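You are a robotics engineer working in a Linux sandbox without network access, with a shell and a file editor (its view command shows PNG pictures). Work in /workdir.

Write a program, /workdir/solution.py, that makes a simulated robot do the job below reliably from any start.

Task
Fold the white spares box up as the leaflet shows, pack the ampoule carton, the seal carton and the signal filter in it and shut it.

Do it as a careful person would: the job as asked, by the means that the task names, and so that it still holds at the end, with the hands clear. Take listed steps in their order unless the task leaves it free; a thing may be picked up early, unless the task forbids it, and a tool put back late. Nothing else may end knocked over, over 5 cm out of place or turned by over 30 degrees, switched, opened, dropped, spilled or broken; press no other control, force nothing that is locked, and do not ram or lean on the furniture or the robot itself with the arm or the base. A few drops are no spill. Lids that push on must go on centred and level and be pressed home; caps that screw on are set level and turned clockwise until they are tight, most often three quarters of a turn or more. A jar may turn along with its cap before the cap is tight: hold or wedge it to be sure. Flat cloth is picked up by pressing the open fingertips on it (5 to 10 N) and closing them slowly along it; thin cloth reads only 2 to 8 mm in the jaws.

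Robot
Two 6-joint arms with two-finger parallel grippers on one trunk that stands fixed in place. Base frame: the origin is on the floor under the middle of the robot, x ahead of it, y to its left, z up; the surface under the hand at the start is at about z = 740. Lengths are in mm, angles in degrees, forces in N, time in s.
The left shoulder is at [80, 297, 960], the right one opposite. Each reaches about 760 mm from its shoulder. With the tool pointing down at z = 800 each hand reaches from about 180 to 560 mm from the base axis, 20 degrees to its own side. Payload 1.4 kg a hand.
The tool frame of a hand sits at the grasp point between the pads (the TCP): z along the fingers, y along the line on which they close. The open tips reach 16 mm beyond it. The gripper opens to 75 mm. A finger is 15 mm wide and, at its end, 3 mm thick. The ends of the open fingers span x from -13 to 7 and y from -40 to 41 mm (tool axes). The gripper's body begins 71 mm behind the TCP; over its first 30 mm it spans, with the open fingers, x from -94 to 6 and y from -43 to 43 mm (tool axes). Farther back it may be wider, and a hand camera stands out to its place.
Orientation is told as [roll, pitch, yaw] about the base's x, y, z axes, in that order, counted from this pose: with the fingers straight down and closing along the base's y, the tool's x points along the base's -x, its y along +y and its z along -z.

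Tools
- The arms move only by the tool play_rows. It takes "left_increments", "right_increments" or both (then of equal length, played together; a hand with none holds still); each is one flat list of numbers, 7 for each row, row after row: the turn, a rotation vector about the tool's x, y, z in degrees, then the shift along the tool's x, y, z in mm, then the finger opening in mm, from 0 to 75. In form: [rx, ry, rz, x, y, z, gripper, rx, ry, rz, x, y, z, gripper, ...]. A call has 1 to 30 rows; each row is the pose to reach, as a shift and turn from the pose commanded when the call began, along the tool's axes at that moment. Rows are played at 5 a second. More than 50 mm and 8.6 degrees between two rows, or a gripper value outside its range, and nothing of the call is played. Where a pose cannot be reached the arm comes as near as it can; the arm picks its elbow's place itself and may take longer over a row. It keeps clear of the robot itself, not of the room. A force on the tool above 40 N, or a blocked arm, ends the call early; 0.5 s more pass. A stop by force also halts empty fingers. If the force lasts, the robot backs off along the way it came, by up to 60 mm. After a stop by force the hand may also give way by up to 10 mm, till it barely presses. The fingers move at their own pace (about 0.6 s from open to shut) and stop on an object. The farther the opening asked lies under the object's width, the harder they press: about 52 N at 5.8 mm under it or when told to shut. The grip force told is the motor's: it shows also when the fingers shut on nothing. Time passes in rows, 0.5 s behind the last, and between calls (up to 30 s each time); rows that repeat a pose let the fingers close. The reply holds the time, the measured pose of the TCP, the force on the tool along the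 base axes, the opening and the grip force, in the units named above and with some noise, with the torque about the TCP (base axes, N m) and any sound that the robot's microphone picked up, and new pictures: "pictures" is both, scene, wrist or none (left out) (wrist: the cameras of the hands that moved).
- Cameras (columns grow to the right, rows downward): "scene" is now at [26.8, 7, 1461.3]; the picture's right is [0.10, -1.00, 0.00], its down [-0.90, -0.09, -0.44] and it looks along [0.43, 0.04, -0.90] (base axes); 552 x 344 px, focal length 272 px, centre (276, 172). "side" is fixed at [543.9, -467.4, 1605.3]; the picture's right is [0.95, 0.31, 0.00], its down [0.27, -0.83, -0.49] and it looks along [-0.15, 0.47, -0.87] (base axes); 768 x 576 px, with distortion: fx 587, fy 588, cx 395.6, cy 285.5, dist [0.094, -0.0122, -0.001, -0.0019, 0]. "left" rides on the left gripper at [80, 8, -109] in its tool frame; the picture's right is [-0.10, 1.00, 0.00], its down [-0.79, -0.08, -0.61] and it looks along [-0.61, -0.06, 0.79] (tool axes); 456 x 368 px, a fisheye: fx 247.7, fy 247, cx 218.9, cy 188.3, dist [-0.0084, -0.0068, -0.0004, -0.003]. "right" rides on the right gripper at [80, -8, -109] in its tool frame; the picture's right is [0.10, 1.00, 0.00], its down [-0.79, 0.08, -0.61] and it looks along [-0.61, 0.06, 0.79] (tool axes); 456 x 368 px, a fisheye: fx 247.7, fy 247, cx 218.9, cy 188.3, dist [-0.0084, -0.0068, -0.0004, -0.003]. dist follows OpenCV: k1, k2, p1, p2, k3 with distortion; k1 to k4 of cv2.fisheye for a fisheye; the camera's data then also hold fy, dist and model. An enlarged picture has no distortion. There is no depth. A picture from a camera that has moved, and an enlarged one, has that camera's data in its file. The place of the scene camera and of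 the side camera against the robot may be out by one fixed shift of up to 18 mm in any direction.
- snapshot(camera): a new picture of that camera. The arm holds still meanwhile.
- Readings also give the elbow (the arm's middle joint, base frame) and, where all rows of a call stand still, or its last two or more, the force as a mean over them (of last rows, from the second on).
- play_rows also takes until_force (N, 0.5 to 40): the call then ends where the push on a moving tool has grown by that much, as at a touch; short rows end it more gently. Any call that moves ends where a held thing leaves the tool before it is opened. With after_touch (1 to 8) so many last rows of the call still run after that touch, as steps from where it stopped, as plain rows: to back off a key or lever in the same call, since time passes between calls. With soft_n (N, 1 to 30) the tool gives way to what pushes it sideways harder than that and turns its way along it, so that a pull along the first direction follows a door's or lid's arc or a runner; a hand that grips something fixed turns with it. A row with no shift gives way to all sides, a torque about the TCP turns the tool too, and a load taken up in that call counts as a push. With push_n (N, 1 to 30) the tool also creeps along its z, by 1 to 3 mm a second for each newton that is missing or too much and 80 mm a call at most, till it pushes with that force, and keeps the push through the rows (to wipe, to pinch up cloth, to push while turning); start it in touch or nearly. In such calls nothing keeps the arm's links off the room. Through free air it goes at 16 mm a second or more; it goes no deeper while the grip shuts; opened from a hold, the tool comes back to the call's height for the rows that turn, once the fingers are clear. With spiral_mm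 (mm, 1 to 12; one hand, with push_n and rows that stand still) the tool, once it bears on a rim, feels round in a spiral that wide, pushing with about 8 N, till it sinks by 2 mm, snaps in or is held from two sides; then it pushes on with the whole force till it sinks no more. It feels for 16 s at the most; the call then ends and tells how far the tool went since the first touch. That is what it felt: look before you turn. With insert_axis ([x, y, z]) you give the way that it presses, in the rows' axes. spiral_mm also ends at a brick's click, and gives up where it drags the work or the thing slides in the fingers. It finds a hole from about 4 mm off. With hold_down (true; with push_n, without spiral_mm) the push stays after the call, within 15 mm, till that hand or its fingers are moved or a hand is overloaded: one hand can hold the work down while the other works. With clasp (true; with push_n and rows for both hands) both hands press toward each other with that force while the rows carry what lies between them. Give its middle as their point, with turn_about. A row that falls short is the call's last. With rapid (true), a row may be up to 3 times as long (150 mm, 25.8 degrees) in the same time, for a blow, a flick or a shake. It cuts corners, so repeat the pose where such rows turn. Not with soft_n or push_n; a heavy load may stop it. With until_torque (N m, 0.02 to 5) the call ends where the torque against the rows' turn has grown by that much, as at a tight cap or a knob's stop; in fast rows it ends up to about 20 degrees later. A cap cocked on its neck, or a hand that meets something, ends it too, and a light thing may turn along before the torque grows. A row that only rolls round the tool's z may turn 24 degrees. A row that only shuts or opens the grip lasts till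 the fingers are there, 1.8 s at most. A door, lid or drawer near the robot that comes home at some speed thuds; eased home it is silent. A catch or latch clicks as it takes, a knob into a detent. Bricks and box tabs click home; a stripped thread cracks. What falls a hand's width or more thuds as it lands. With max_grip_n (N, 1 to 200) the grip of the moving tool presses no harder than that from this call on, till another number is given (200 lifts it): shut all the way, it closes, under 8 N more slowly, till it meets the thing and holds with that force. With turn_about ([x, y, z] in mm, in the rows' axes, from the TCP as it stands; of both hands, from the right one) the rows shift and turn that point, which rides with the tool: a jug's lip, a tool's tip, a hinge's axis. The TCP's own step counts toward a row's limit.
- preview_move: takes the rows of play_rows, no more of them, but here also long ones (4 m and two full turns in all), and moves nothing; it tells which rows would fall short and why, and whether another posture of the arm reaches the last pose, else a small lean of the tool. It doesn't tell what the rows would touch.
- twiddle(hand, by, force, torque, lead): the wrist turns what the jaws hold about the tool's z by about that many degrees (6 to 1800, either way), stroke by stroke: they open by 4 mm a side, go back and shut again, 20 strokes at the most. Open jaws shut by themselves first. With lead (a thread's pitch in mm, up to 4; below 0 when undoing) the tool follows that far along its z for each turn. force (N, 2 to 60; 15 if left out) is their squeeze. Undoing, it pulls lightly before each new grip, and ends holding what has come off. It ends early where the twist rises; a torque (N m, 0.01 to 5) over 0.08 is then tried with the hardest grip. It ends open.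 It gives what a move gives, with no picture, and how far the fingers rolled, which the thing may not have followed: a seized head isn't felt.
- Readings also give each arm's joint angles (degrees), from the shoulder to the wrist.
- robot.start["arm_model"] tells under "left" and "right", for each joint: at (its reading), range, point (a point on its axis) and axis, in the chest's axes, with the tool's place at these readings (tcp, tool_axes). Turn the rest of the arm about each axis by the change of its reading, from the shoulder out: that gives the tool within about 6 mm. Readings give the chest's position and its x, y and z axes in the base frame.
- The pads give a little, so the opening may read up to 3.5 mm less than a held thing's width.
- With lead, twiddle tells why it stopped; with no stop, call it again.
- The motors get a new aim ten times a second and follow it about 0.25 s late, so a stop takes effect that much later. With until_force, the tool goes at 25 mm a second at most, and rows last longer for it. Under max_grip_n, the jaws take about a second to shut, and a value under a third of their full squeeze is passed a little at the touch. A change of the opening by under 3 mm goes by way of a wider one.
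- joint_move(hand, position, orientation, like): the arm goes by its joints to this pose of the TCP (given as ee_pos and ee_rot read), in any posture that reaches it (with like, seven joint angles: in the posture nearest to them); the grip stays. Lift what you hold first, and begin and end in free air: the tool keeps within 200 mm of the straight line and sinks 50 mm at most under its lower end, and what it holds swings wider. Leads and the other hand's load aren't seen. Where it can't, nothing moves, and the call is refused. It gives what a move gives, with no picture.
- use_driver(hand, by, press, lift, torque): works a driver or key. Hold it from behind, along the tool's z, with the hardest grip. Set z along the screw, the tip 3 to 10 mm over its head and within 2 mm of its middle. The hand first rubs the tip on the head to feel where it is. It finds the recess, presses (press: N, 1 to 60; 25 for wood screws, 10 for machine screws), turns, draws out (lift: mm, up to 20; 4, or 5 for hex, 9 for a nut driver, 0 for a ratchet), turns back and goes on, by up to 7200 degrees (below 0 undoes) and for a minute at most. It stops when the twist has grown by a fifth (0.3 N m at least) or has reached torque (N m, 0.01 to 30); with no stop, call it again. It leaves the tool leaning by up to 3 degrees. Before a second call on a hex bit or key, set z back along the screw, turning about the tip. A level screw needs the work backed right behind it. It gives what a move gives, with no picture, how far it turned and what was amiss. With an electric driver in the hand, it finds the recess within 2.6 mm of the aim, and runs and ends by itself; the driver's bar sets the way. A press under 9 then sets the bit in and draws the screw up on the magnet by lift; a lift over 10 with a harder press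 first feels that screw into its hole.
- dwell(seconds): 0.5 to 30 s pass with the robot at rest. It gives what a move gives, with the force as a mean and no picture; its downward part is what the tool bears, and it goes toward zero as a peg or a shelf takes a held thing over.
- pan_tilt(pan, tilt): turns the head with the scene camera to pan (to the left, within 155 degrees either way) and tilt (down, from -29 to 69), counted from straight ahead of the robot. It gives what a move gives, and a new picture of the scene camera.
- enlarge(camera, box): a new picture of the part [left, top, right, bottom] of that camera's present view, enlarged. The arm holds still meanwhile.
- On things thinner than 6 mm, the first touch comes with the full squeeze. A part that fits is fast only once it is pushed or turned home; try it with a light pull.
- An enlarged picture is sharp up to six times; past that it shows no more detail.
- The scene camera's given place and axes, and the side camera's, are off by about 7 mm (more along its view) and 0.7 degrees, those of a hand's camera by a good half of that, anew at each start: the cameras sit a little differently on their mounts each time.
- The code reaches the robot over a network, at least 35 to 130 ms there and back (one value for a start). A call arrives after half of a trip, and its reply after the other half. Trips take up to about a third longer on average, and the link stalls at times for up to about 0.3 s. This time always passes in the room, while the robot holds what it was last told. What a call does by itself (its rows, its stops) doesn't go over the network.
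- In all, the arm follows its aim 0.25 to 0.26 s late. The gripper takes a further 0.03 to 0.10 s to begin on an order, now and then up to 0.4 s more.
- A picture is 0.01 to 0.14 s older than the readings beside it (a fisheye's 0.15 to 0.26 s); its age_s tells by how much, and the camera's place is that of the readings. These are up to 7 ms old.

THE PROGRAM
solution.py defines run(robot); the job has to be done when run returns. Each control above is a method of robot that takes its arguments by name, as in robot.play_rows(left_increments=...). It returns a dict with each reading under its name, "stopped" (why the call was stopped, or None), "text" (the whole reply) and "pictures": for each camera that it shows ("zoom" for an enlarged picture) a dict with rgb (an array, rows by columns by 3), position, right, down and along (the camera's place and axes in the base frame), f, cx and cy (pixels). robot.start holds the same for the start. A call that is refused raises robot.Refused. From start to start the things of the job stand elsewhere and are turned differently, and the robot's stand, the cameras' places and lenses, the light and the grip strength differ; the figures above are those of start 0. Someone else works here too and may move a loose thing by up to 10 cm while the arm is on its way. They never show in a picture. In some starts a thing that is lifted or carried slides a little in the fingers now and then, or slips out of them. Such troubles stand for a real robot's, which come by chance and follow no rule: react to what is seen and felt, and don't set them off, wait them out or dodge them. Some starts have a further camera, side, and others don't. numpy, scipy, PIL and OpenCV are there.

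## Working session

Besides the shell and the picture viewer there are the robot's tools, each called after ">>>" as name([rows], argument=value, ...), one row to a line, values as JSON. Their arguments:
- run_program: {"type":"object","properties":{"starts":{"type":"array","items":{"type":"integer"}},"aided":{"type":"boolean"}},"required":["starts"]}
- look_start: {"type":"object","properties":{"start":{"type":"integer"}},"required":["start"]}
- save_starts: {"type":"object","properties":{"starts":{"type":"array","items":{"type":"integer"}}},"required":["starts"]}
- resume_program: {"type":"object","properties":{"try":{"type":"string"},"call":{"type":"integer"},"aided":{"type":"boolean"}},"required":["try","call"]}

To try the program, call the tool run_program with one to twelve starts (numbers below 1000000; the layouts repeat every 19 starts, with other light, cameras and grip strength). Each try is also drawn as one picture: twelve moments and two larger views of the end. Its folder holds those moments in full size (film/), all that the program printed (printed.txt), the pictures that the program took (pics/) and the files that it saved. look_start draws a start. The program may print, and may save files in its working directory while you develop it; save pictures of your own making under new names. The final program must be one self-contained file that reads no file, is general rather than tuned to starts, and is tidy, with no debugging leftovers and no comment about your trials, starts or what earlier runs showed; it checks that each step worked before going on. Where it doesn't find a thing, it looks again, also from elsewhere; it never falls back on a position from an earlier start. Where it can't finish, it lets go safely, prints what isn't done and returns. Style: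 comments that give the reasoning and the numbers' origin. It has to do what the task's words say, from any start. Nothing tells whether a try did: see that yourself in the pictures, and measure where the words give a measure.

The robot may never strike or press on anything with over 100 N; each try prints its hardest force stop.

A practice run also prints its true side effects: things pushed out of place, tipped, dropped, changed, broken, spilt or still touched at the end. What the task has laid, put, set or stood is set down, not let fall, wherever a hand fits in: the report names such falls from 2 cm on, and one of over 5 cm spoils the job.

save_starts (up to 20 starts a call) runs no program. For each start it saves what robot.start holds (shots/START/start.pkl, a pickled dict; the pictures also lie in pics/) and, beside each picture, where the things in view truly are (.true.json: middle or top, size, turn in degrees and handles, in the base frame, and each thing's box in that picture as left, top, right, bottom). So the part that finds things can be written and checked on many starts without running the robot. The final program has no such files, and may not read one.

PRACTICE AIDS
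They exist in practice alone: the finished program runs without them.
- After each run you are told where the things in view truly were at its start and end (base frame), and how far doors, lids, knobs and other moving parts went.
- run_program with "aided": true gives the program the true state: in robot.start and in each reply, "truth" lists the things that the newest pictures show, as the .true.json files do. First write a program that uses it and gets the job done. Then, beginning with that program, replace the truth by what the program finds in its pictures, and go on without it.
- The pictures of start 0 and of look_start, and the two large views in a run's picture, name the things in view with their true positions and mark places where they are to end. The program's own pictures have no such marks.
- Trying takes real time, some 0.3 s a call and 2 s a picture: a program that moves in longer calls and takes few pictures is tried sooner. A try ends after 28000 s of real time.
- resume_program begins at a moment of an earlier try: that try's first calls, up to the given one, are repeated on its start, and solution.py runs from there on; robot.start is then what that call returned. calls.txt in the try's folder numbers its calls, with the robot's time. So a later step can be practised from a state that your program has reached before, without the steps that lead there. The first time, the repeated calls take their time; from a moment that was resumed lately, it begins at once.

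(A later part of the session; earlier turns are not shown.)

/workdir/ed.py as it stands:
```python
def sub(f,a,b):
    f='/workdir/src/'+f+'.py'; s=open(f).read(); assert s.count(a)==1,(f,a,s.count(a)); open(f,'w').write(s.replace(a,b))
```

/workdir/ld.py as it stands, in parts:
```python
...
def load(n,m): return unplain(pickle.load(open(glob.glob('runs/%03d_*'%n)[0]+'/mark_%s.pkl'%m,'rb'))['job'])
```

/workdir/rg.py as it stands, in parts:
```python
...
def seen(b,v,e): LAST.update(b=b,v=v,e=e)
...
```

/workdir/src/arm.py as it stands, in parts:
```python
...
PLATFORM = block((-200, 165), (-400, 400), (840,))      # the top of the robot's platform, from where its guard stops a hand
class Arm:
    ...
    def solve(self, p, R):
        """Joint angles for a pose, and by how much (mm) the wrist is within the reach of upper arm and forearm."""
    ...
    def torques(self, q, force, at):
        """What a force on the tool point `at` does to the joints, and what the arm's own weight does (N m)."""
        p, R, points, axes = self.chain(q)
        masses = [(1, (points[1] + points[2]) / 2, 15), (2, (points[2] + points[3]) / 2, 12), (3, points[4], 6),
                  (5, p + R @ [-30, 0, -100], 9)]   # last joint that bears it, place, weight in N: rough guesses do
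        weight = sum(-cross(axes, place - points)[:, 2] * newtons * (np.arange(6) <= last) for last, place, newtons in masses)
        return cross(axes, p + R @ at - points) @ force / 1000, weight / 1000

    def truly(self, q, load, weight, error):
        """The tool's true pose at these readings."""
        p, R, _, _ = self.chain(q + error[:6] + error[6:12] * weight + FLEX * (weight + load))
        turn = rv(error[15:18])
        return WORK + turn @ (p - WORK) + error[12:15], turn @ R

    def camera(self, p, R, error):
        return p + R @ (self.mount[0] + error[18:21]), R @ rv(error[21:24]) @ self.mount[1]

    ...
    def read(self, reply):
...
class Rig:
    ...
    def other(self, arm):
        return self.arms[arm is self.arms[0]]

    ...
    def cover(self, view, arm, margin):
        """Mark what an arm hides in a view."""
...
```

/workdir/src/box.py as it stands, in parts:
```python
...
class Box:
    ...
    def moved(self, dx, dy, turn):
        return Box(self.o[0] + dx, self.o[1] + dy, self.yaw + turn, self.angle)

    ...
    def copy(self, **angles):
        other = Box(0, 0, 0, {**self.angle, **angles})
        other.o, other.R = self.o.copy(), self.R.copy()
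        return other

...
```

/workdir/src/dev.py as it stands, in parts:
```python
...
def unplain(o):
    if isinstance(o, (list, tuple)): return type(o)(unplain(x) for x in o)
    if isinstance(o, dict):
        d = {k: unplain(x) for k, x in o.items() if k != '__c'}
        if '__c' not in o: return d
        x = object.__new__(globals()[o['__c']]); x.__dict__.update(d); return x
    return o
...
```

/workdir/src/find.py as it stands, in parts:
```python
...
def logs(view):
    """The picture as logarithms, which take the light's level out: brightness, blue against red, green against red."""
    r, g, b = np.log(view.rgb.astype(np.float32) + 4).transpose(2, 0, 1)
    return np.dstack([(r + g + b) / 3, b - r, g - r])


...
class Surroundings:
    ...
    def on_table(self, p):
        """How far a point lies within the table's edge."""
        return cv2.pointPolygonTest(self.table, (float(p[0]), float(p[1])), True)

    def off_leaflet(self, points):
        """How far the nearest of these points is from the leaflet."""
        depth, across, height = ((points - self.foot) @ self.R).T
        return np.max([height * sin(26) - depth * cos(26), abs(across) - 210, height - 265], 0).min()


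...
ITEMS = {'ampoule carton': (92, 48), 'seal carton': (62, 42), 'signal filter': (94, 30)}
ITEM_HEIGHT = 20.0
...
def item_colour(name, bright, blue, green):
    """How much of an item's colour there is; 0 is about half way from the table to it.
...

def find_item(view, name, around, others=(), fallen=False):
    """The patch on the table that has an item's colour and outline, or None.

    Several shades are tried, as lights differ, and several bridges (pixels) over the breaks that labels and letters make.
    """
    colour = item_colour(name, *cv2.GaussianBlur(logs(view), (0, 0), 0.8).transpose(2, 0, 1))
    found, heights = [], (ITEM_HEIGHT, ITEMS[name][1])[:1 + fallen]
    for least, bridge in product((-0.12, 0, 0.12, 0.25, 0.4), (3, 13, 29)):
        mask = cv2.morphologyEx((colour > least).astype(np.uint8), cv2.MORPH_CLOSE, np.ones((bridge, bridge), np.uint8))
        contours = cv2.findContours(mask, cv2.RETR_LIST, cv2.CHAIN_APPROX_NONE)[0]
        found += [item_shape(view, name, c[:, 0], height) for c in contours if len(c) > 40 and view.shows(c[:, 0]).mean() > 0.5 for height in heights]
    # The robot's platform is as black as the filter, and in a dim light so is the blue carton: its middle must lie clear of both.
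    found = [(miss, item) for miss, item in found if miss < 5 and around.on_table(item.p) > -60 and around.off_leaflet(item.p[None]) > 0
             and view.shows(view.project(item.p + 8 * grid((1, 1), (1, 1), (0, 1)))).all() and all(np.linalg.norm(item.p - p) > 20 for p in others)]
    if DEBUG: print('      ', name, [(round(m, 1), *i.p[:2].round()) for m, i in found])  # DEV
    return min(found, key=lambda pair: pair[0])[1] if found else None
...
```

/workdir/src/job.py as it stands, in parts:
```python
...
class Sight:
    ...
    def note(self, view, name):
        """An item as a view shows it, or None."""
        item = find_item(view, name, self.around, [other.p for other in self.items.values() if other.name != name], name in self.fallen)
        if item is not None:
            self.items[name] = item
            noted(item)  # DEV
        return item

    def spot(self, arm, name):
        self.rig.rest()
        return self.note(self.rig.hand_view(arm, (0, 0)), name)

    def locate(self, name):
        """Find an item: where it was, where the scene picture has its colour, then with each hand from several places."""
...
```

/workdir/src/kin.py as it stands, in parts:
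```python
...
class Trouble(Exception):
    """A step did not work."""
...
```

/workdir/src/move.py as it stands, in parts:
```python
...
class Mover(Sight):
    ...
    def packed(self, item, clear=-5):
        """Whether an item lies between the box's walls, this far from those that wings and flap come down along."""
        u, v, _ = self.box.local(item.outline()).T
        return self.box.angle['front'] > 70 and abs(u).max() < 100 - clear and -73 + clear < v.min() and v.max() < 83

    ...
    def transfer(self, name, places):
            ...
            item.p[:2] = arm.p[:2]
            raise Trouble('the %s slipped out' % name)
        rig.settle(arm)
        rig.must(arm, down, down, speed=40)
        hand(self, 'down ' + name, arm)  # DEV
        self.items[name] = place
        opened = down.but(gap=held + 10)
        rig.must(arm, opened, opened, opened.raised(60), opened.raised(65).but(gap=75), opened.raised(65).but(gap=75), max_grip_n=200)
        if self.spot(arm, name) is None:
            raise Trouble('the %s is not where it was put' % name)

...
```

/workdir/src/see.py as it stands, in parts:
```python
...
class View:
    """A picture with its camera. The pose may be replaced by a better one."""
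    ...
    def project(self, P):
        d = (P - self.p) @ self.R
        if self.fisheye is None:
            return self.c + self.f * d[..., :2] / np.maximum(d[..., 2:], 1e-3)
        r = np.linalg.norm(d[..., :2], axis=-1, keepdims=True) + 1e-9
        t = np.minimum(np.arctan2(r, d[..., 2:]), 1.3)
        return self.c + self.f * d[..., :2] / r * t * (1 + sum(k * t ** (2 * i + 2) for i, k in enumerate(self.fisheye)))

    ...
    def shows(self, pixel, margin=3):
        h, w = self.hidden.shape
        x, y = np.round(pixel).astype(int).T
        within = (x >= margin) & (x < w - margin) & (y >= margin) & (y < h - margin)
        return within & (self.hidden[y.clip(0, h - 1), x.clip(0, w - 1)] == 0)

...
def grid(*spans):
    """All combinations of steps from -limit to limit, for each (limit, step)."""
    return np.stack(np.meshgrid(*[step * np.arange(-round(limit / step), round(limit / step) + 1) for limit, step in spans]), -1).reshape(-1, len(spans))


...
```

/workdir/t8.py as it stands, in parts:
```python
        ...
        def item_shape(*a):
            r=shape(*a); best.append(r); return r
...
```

View /workdir/pics/a.png

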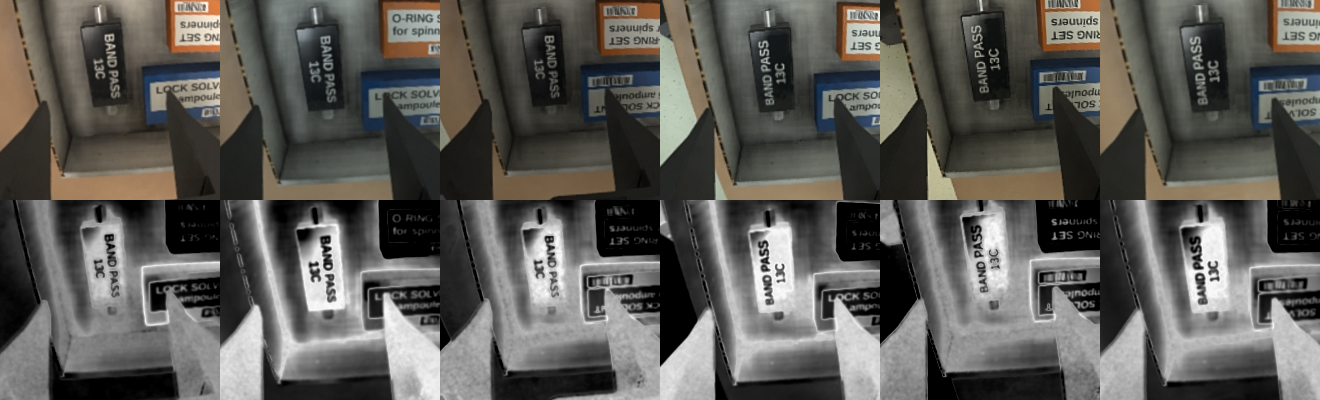

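```bash
cd /workdir; python3 - <<'E'
from ed import sub
s=open('src/find.py').read(); i=s.index('def find_item(')
s=s[:i]+'''def find_item(view, name, around, items={}, fallen=False):
    """The patch on the table that has an item's colour and outline, or None. `items` tells where all were last seen.

    Several shades are tried, as lights differ, and several bridges (pixels) over the breaks that labels and letters make.
    """
    bright, *tints = cv2.GaussianBlur(logs(view), (0, 0), 0.8).transpose(2, 0, 1)
    masks = [item_colour(name, bright, *tints) > least for least in (-0.12, 0, 0.12, 0.25, 0.4)]
    if name == 'signal filter':     # in a hand's shadow white card is dark grey too
        masks += [bright < np.percentile(bright, 65) - darker for darker in (1.0, 1.2, 1.4, 1.6)]
    found = []
    for mask, bridge in product(masks, (3, 13, 29)):
        mask = cv2.morphologyEx(mask.astype(np.uint8), cv2.MORPH_CLOSE, np.ones((bridge, bridge), np.uint8))
        contours = [c[:, 0] for c in cv2.findContours(mask, cv2.RETR_LIST, cv2.CHAIN_APPROX_NONE)[0] if len(c) > 40 and view.shows(c[:, 0]).mean() > 0.5]
        found += [item_shape(view, name, c, height) for c in contours for height in (ITEM_HEIGHT, ITEMS[name][1])[:1 + fallen]]

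    def possible(item):
        """The robot's platform is as black as the filter, and in a dim light so is the blue carton."""
        return (item.p[0] > PLATFORM[-1, 0] + 25 and around.on_table(item.p) > -60 and around.off_leaflet(item.p[None]) > 0
                and view.shows(view.project(item.p + 8 * grid((1, 1), (1, 1), (0, 1)))).all()
                and all(np.linalg.norm(item.p - other.p) > 20 for other in items.values() if other.name != name))

    found = [(miss + np.linalg.norm(item.p - items.get(name, item).p) / 30, item) for miss, item in found if miss < 5 and possible(item)]
    if DEBUG: print('      ', name, [(round(m, 1), *i.p[:2].round()) for m, i in found])  # DEV
    return min(found, key=lambda pair: pair[0])[1] if found else None
DEBUG = False  # DEV
'''
open('src/find.py','w').write(s)
sub('job', "self.around, [other.p for other in self.items.values() if other.name != name], name", "self.around, self.items, name")
sub('move', '''        if self.spot(arm, name) is None:
            raise Trouble('the %s is not where it was put' % name)''', '''        if self.spot(arm, name) is None:
            self.locate(name)''')
E
./mk; python3 t8.py 2>&1 | tail -3 | cut -c1-400; echo; cat > t9.py <<'E'
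# false finds of the filter: all zoom and hand pictures of a run before packing, against the logged truth
import sys; A=sys.argv[1:]; __name__='x'; exec(open('rg.py').read())
import json,re
for d in sorted(glob.glob('runs/062_start*'))[int(A[0])::2]:
    mk=pickle.load(open(d+'/mark_pack.pkl','rb')); j=unplain(mk['job']); true=j.items['signal filter'].p
    fl=[f for f in sorted(glob.glob(d+'/pics/*.png'),key=lambda f:int(os.path.basename(f).split('_')[0])) if '/000_' not in f]
    C=[l.split() for l in open(d+'/calls.txt')]; kind={int(c[0]):c[-1] for c in C}; cs=[n for n,k in kind.items() if k in ('snapshot','enlarge','pan_tilt')]
    bad=[]; tot=0
    for n,f in list(zip(cs,fl))[30::5]:
        if f.endswith('scene.png'): continue
        m=json.load(open(f[:-4]+'.json')); m['rgb']=cv2.imread(f)[...,::-1].copy(); v=View(m)
        if f.endswith('zoom.png'): continue
        arm=j.rig.arms[f.endswith('right.png')]
        R=v.R@arm.mount[1].T; p=v.p-R@arm.mount[0]; arm.q=arm.solve(p,R)[0]; w=arm.torques(arm.q,np.zeros(3),np.zeros(3))[1]; arm.p,arm.R=arm.truly(arm.q,0,w,arm.error); arm.gap=75
        if arm.R[2,2]>-0.9: continue
        v.p,v.R=arm.camera(arm.p,arm.R,arm.error); j.rig.cover(v,arm,5); tot+=1
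        it=find_item(v,'signal filter',j.around)
        if it and np.linalg.norm(it.p-true)>30: bad.append((n,*it.p[:2].round().astype(int).tolist()))
    print(d[14:],tot,true[:2].round(),bad)
E
python3 t9.py 0 & python3 t9.py 1; wait
```

```text
39 778 5.8 None | 40 961 9.4 None | 42 645 5.5 None | 45 703 2.5 [313. -80.] | 46 886 5.7 None | 47 747 6.4 None | 51 703 1.4 [270. -25.] | 53 983 10.9 None | 54 1278 3.5 [317. -82.] | 57 907 10.0 None | 

39 21 [475. 431.] [(474, 518, -9), (534, 517, -75), (654, 355, -366), (708, 357, -365), (764, 395, -115)]
41 17 [327. 504.] []
45 15 [425. 438.] [(589, 355, -365), (689, 380, -109)]
47 18 [472. 349.] []
53 23 [467. 377.] [(454, 686, 399)]
55 19 [554. 412.] [(676, 382, -108)]
40 25 [ 332. -360.] [(813, 238, 520), (953, 237, 517)]
42 16 [353. 386.] [(220, 544, -368), (281, 319, -6), (359, 491, 4)]
46 20 [354. 397.] [(246, 521, 1), (499, 214, -115), (523, 444, -370)]
51 20 [473. 402.] [(370, 440, -154), (555, 351, -366), (602, 351, -366), (714, 266, -15), (747, 401, 32)]
54 33 [492. 327.] []
57 21 [347. 398.] []
```

```bash
cd /workdir; sed -e "s/^        c=item_colour.*/        b=cv2.GaussianBlur(logs(v),(0,0),0.8)[...,0]; c=np.percentile(b,65)-b; px=v.project(j.items['signal filter'].p+np.array([[-11,0,10],[11,0,10],[-11,25,10],[-25,0,-10],[25,0,-10],[0,-55,-10.]])); print(c[px[:,1].astype(int),px[:,0].astype(int)].round(1)); c=c-0.6/" t8.py > t8b.py; python3 t8b.py | cut -c1-120
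```

```text
39 778 5.8 None | [0.1 1.4 0.4 0.2 0.2 0.4]
40 961 9.4 None | [ 0.6  1.6 -0.3  0.   0.1  0.2]
42 645 5.5 None | [0.5 1.6 0.1 0.3 0.3 0.5]
45 703 2.5 [313. -80.] | [1.4 1.6 0.5 0.3 0.3 0.3]
46 886 5.7 None | [1.1 1.7 0.5 0.3 0.3 0.2]
47 747 6.4 None | [ 0.7  1.8 -0.1  0.2  0.4  0.3]
51 703 1.4 [270. -25.] | [1.2 1.6 0.4 0.4 0.5 0.2]
53 983 10.9 None | [ 1.1  1.7 -0.   0.1  0.3  0.2]
54 1278 3.5 [317. -82.] | [1.  1.2 0.  0.2 0.4 0.3]
57 907 10.0 None | [0.8 1.6 0.1 0.2 0.2 0.2]
```

View /workdir/pics/a.png

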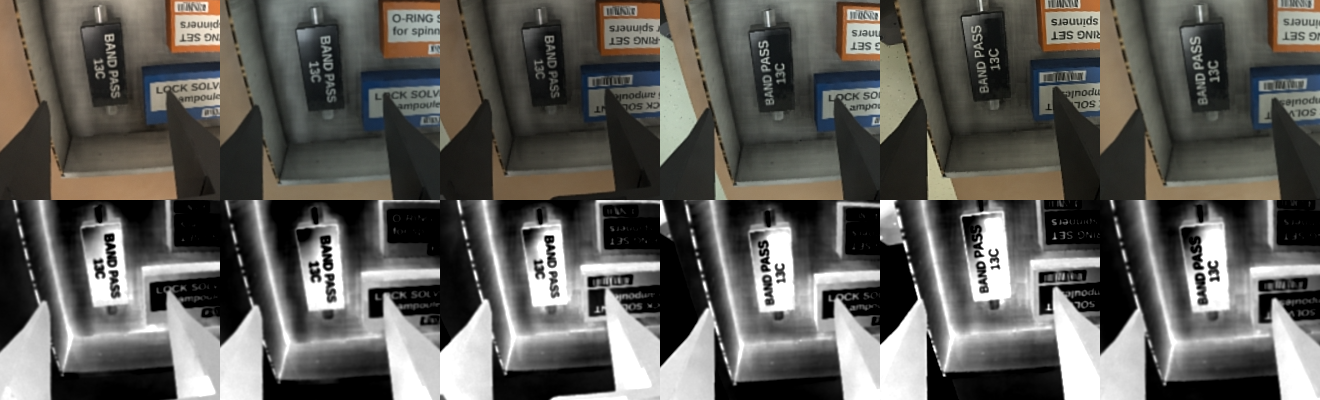

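```bash
cd /workdir; python3 - <<'E'
from ed import sub
sub('find', '''    bright, *tints = cv2.GaussianBlur(logs(view), (0, 0), 0.8).transpose(2, 0, 1)
    masks = [item_colour(name, bright, *tints) > least for least in (-0.12, 0, 0.12, 0.25, 0.4)]
    if name == 'signal filter':     # in a hand's shadow white card is dark grey too
        masks += [bright < np.percentile(bright, 65) - darker for darker in (1.0, 1.2, 1.4, 1.6)]
    found = []
    for mask, bridge in product(masks, (3, 13, 29)):
        mask = cv2.morphologyEx(mask.astype(np.uint8),''', '''    colour = item_colour(name, *cv2.GaussianBlur(logs(view), (0, 0), 0.8).transpose(2, 0, 1))
    found = []
    for least, bridge in product((-0.12, 0, 0.12, 0.25, 0.4), (3, 13, 29)):
        mask = cv2.morphologyEx((colour > least).astype(np.uint8),''')
sub('find', '''    def possible(item):
        """The robot's platform is as black as the filter, and in a dim light so is the blue carton."""
        return (item.p[0]''', '''    def moved(item):
        return np.linalg.norm(item.p - items.get(name, item).p)

    def possible(item):
        """The robot's platform is as black as the filter, and in a dim light so is the blue carton."""
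        return (moved(item) < 120 and item.p[0]''')
sub('find', "miss + np.linalg.norm(item.p - items.get(name, item).p) / 30,", "miss + moved(item) / 30,")
sub('move', '''            before, item = item, self.spot(arm, name)
''', '''            before, item = item, self.spot(arm, name) or (item if self.packed(item) else None)     # in the box the hand shades it
''')
E
./mk QUIET=1
```

```text
(no output)
```

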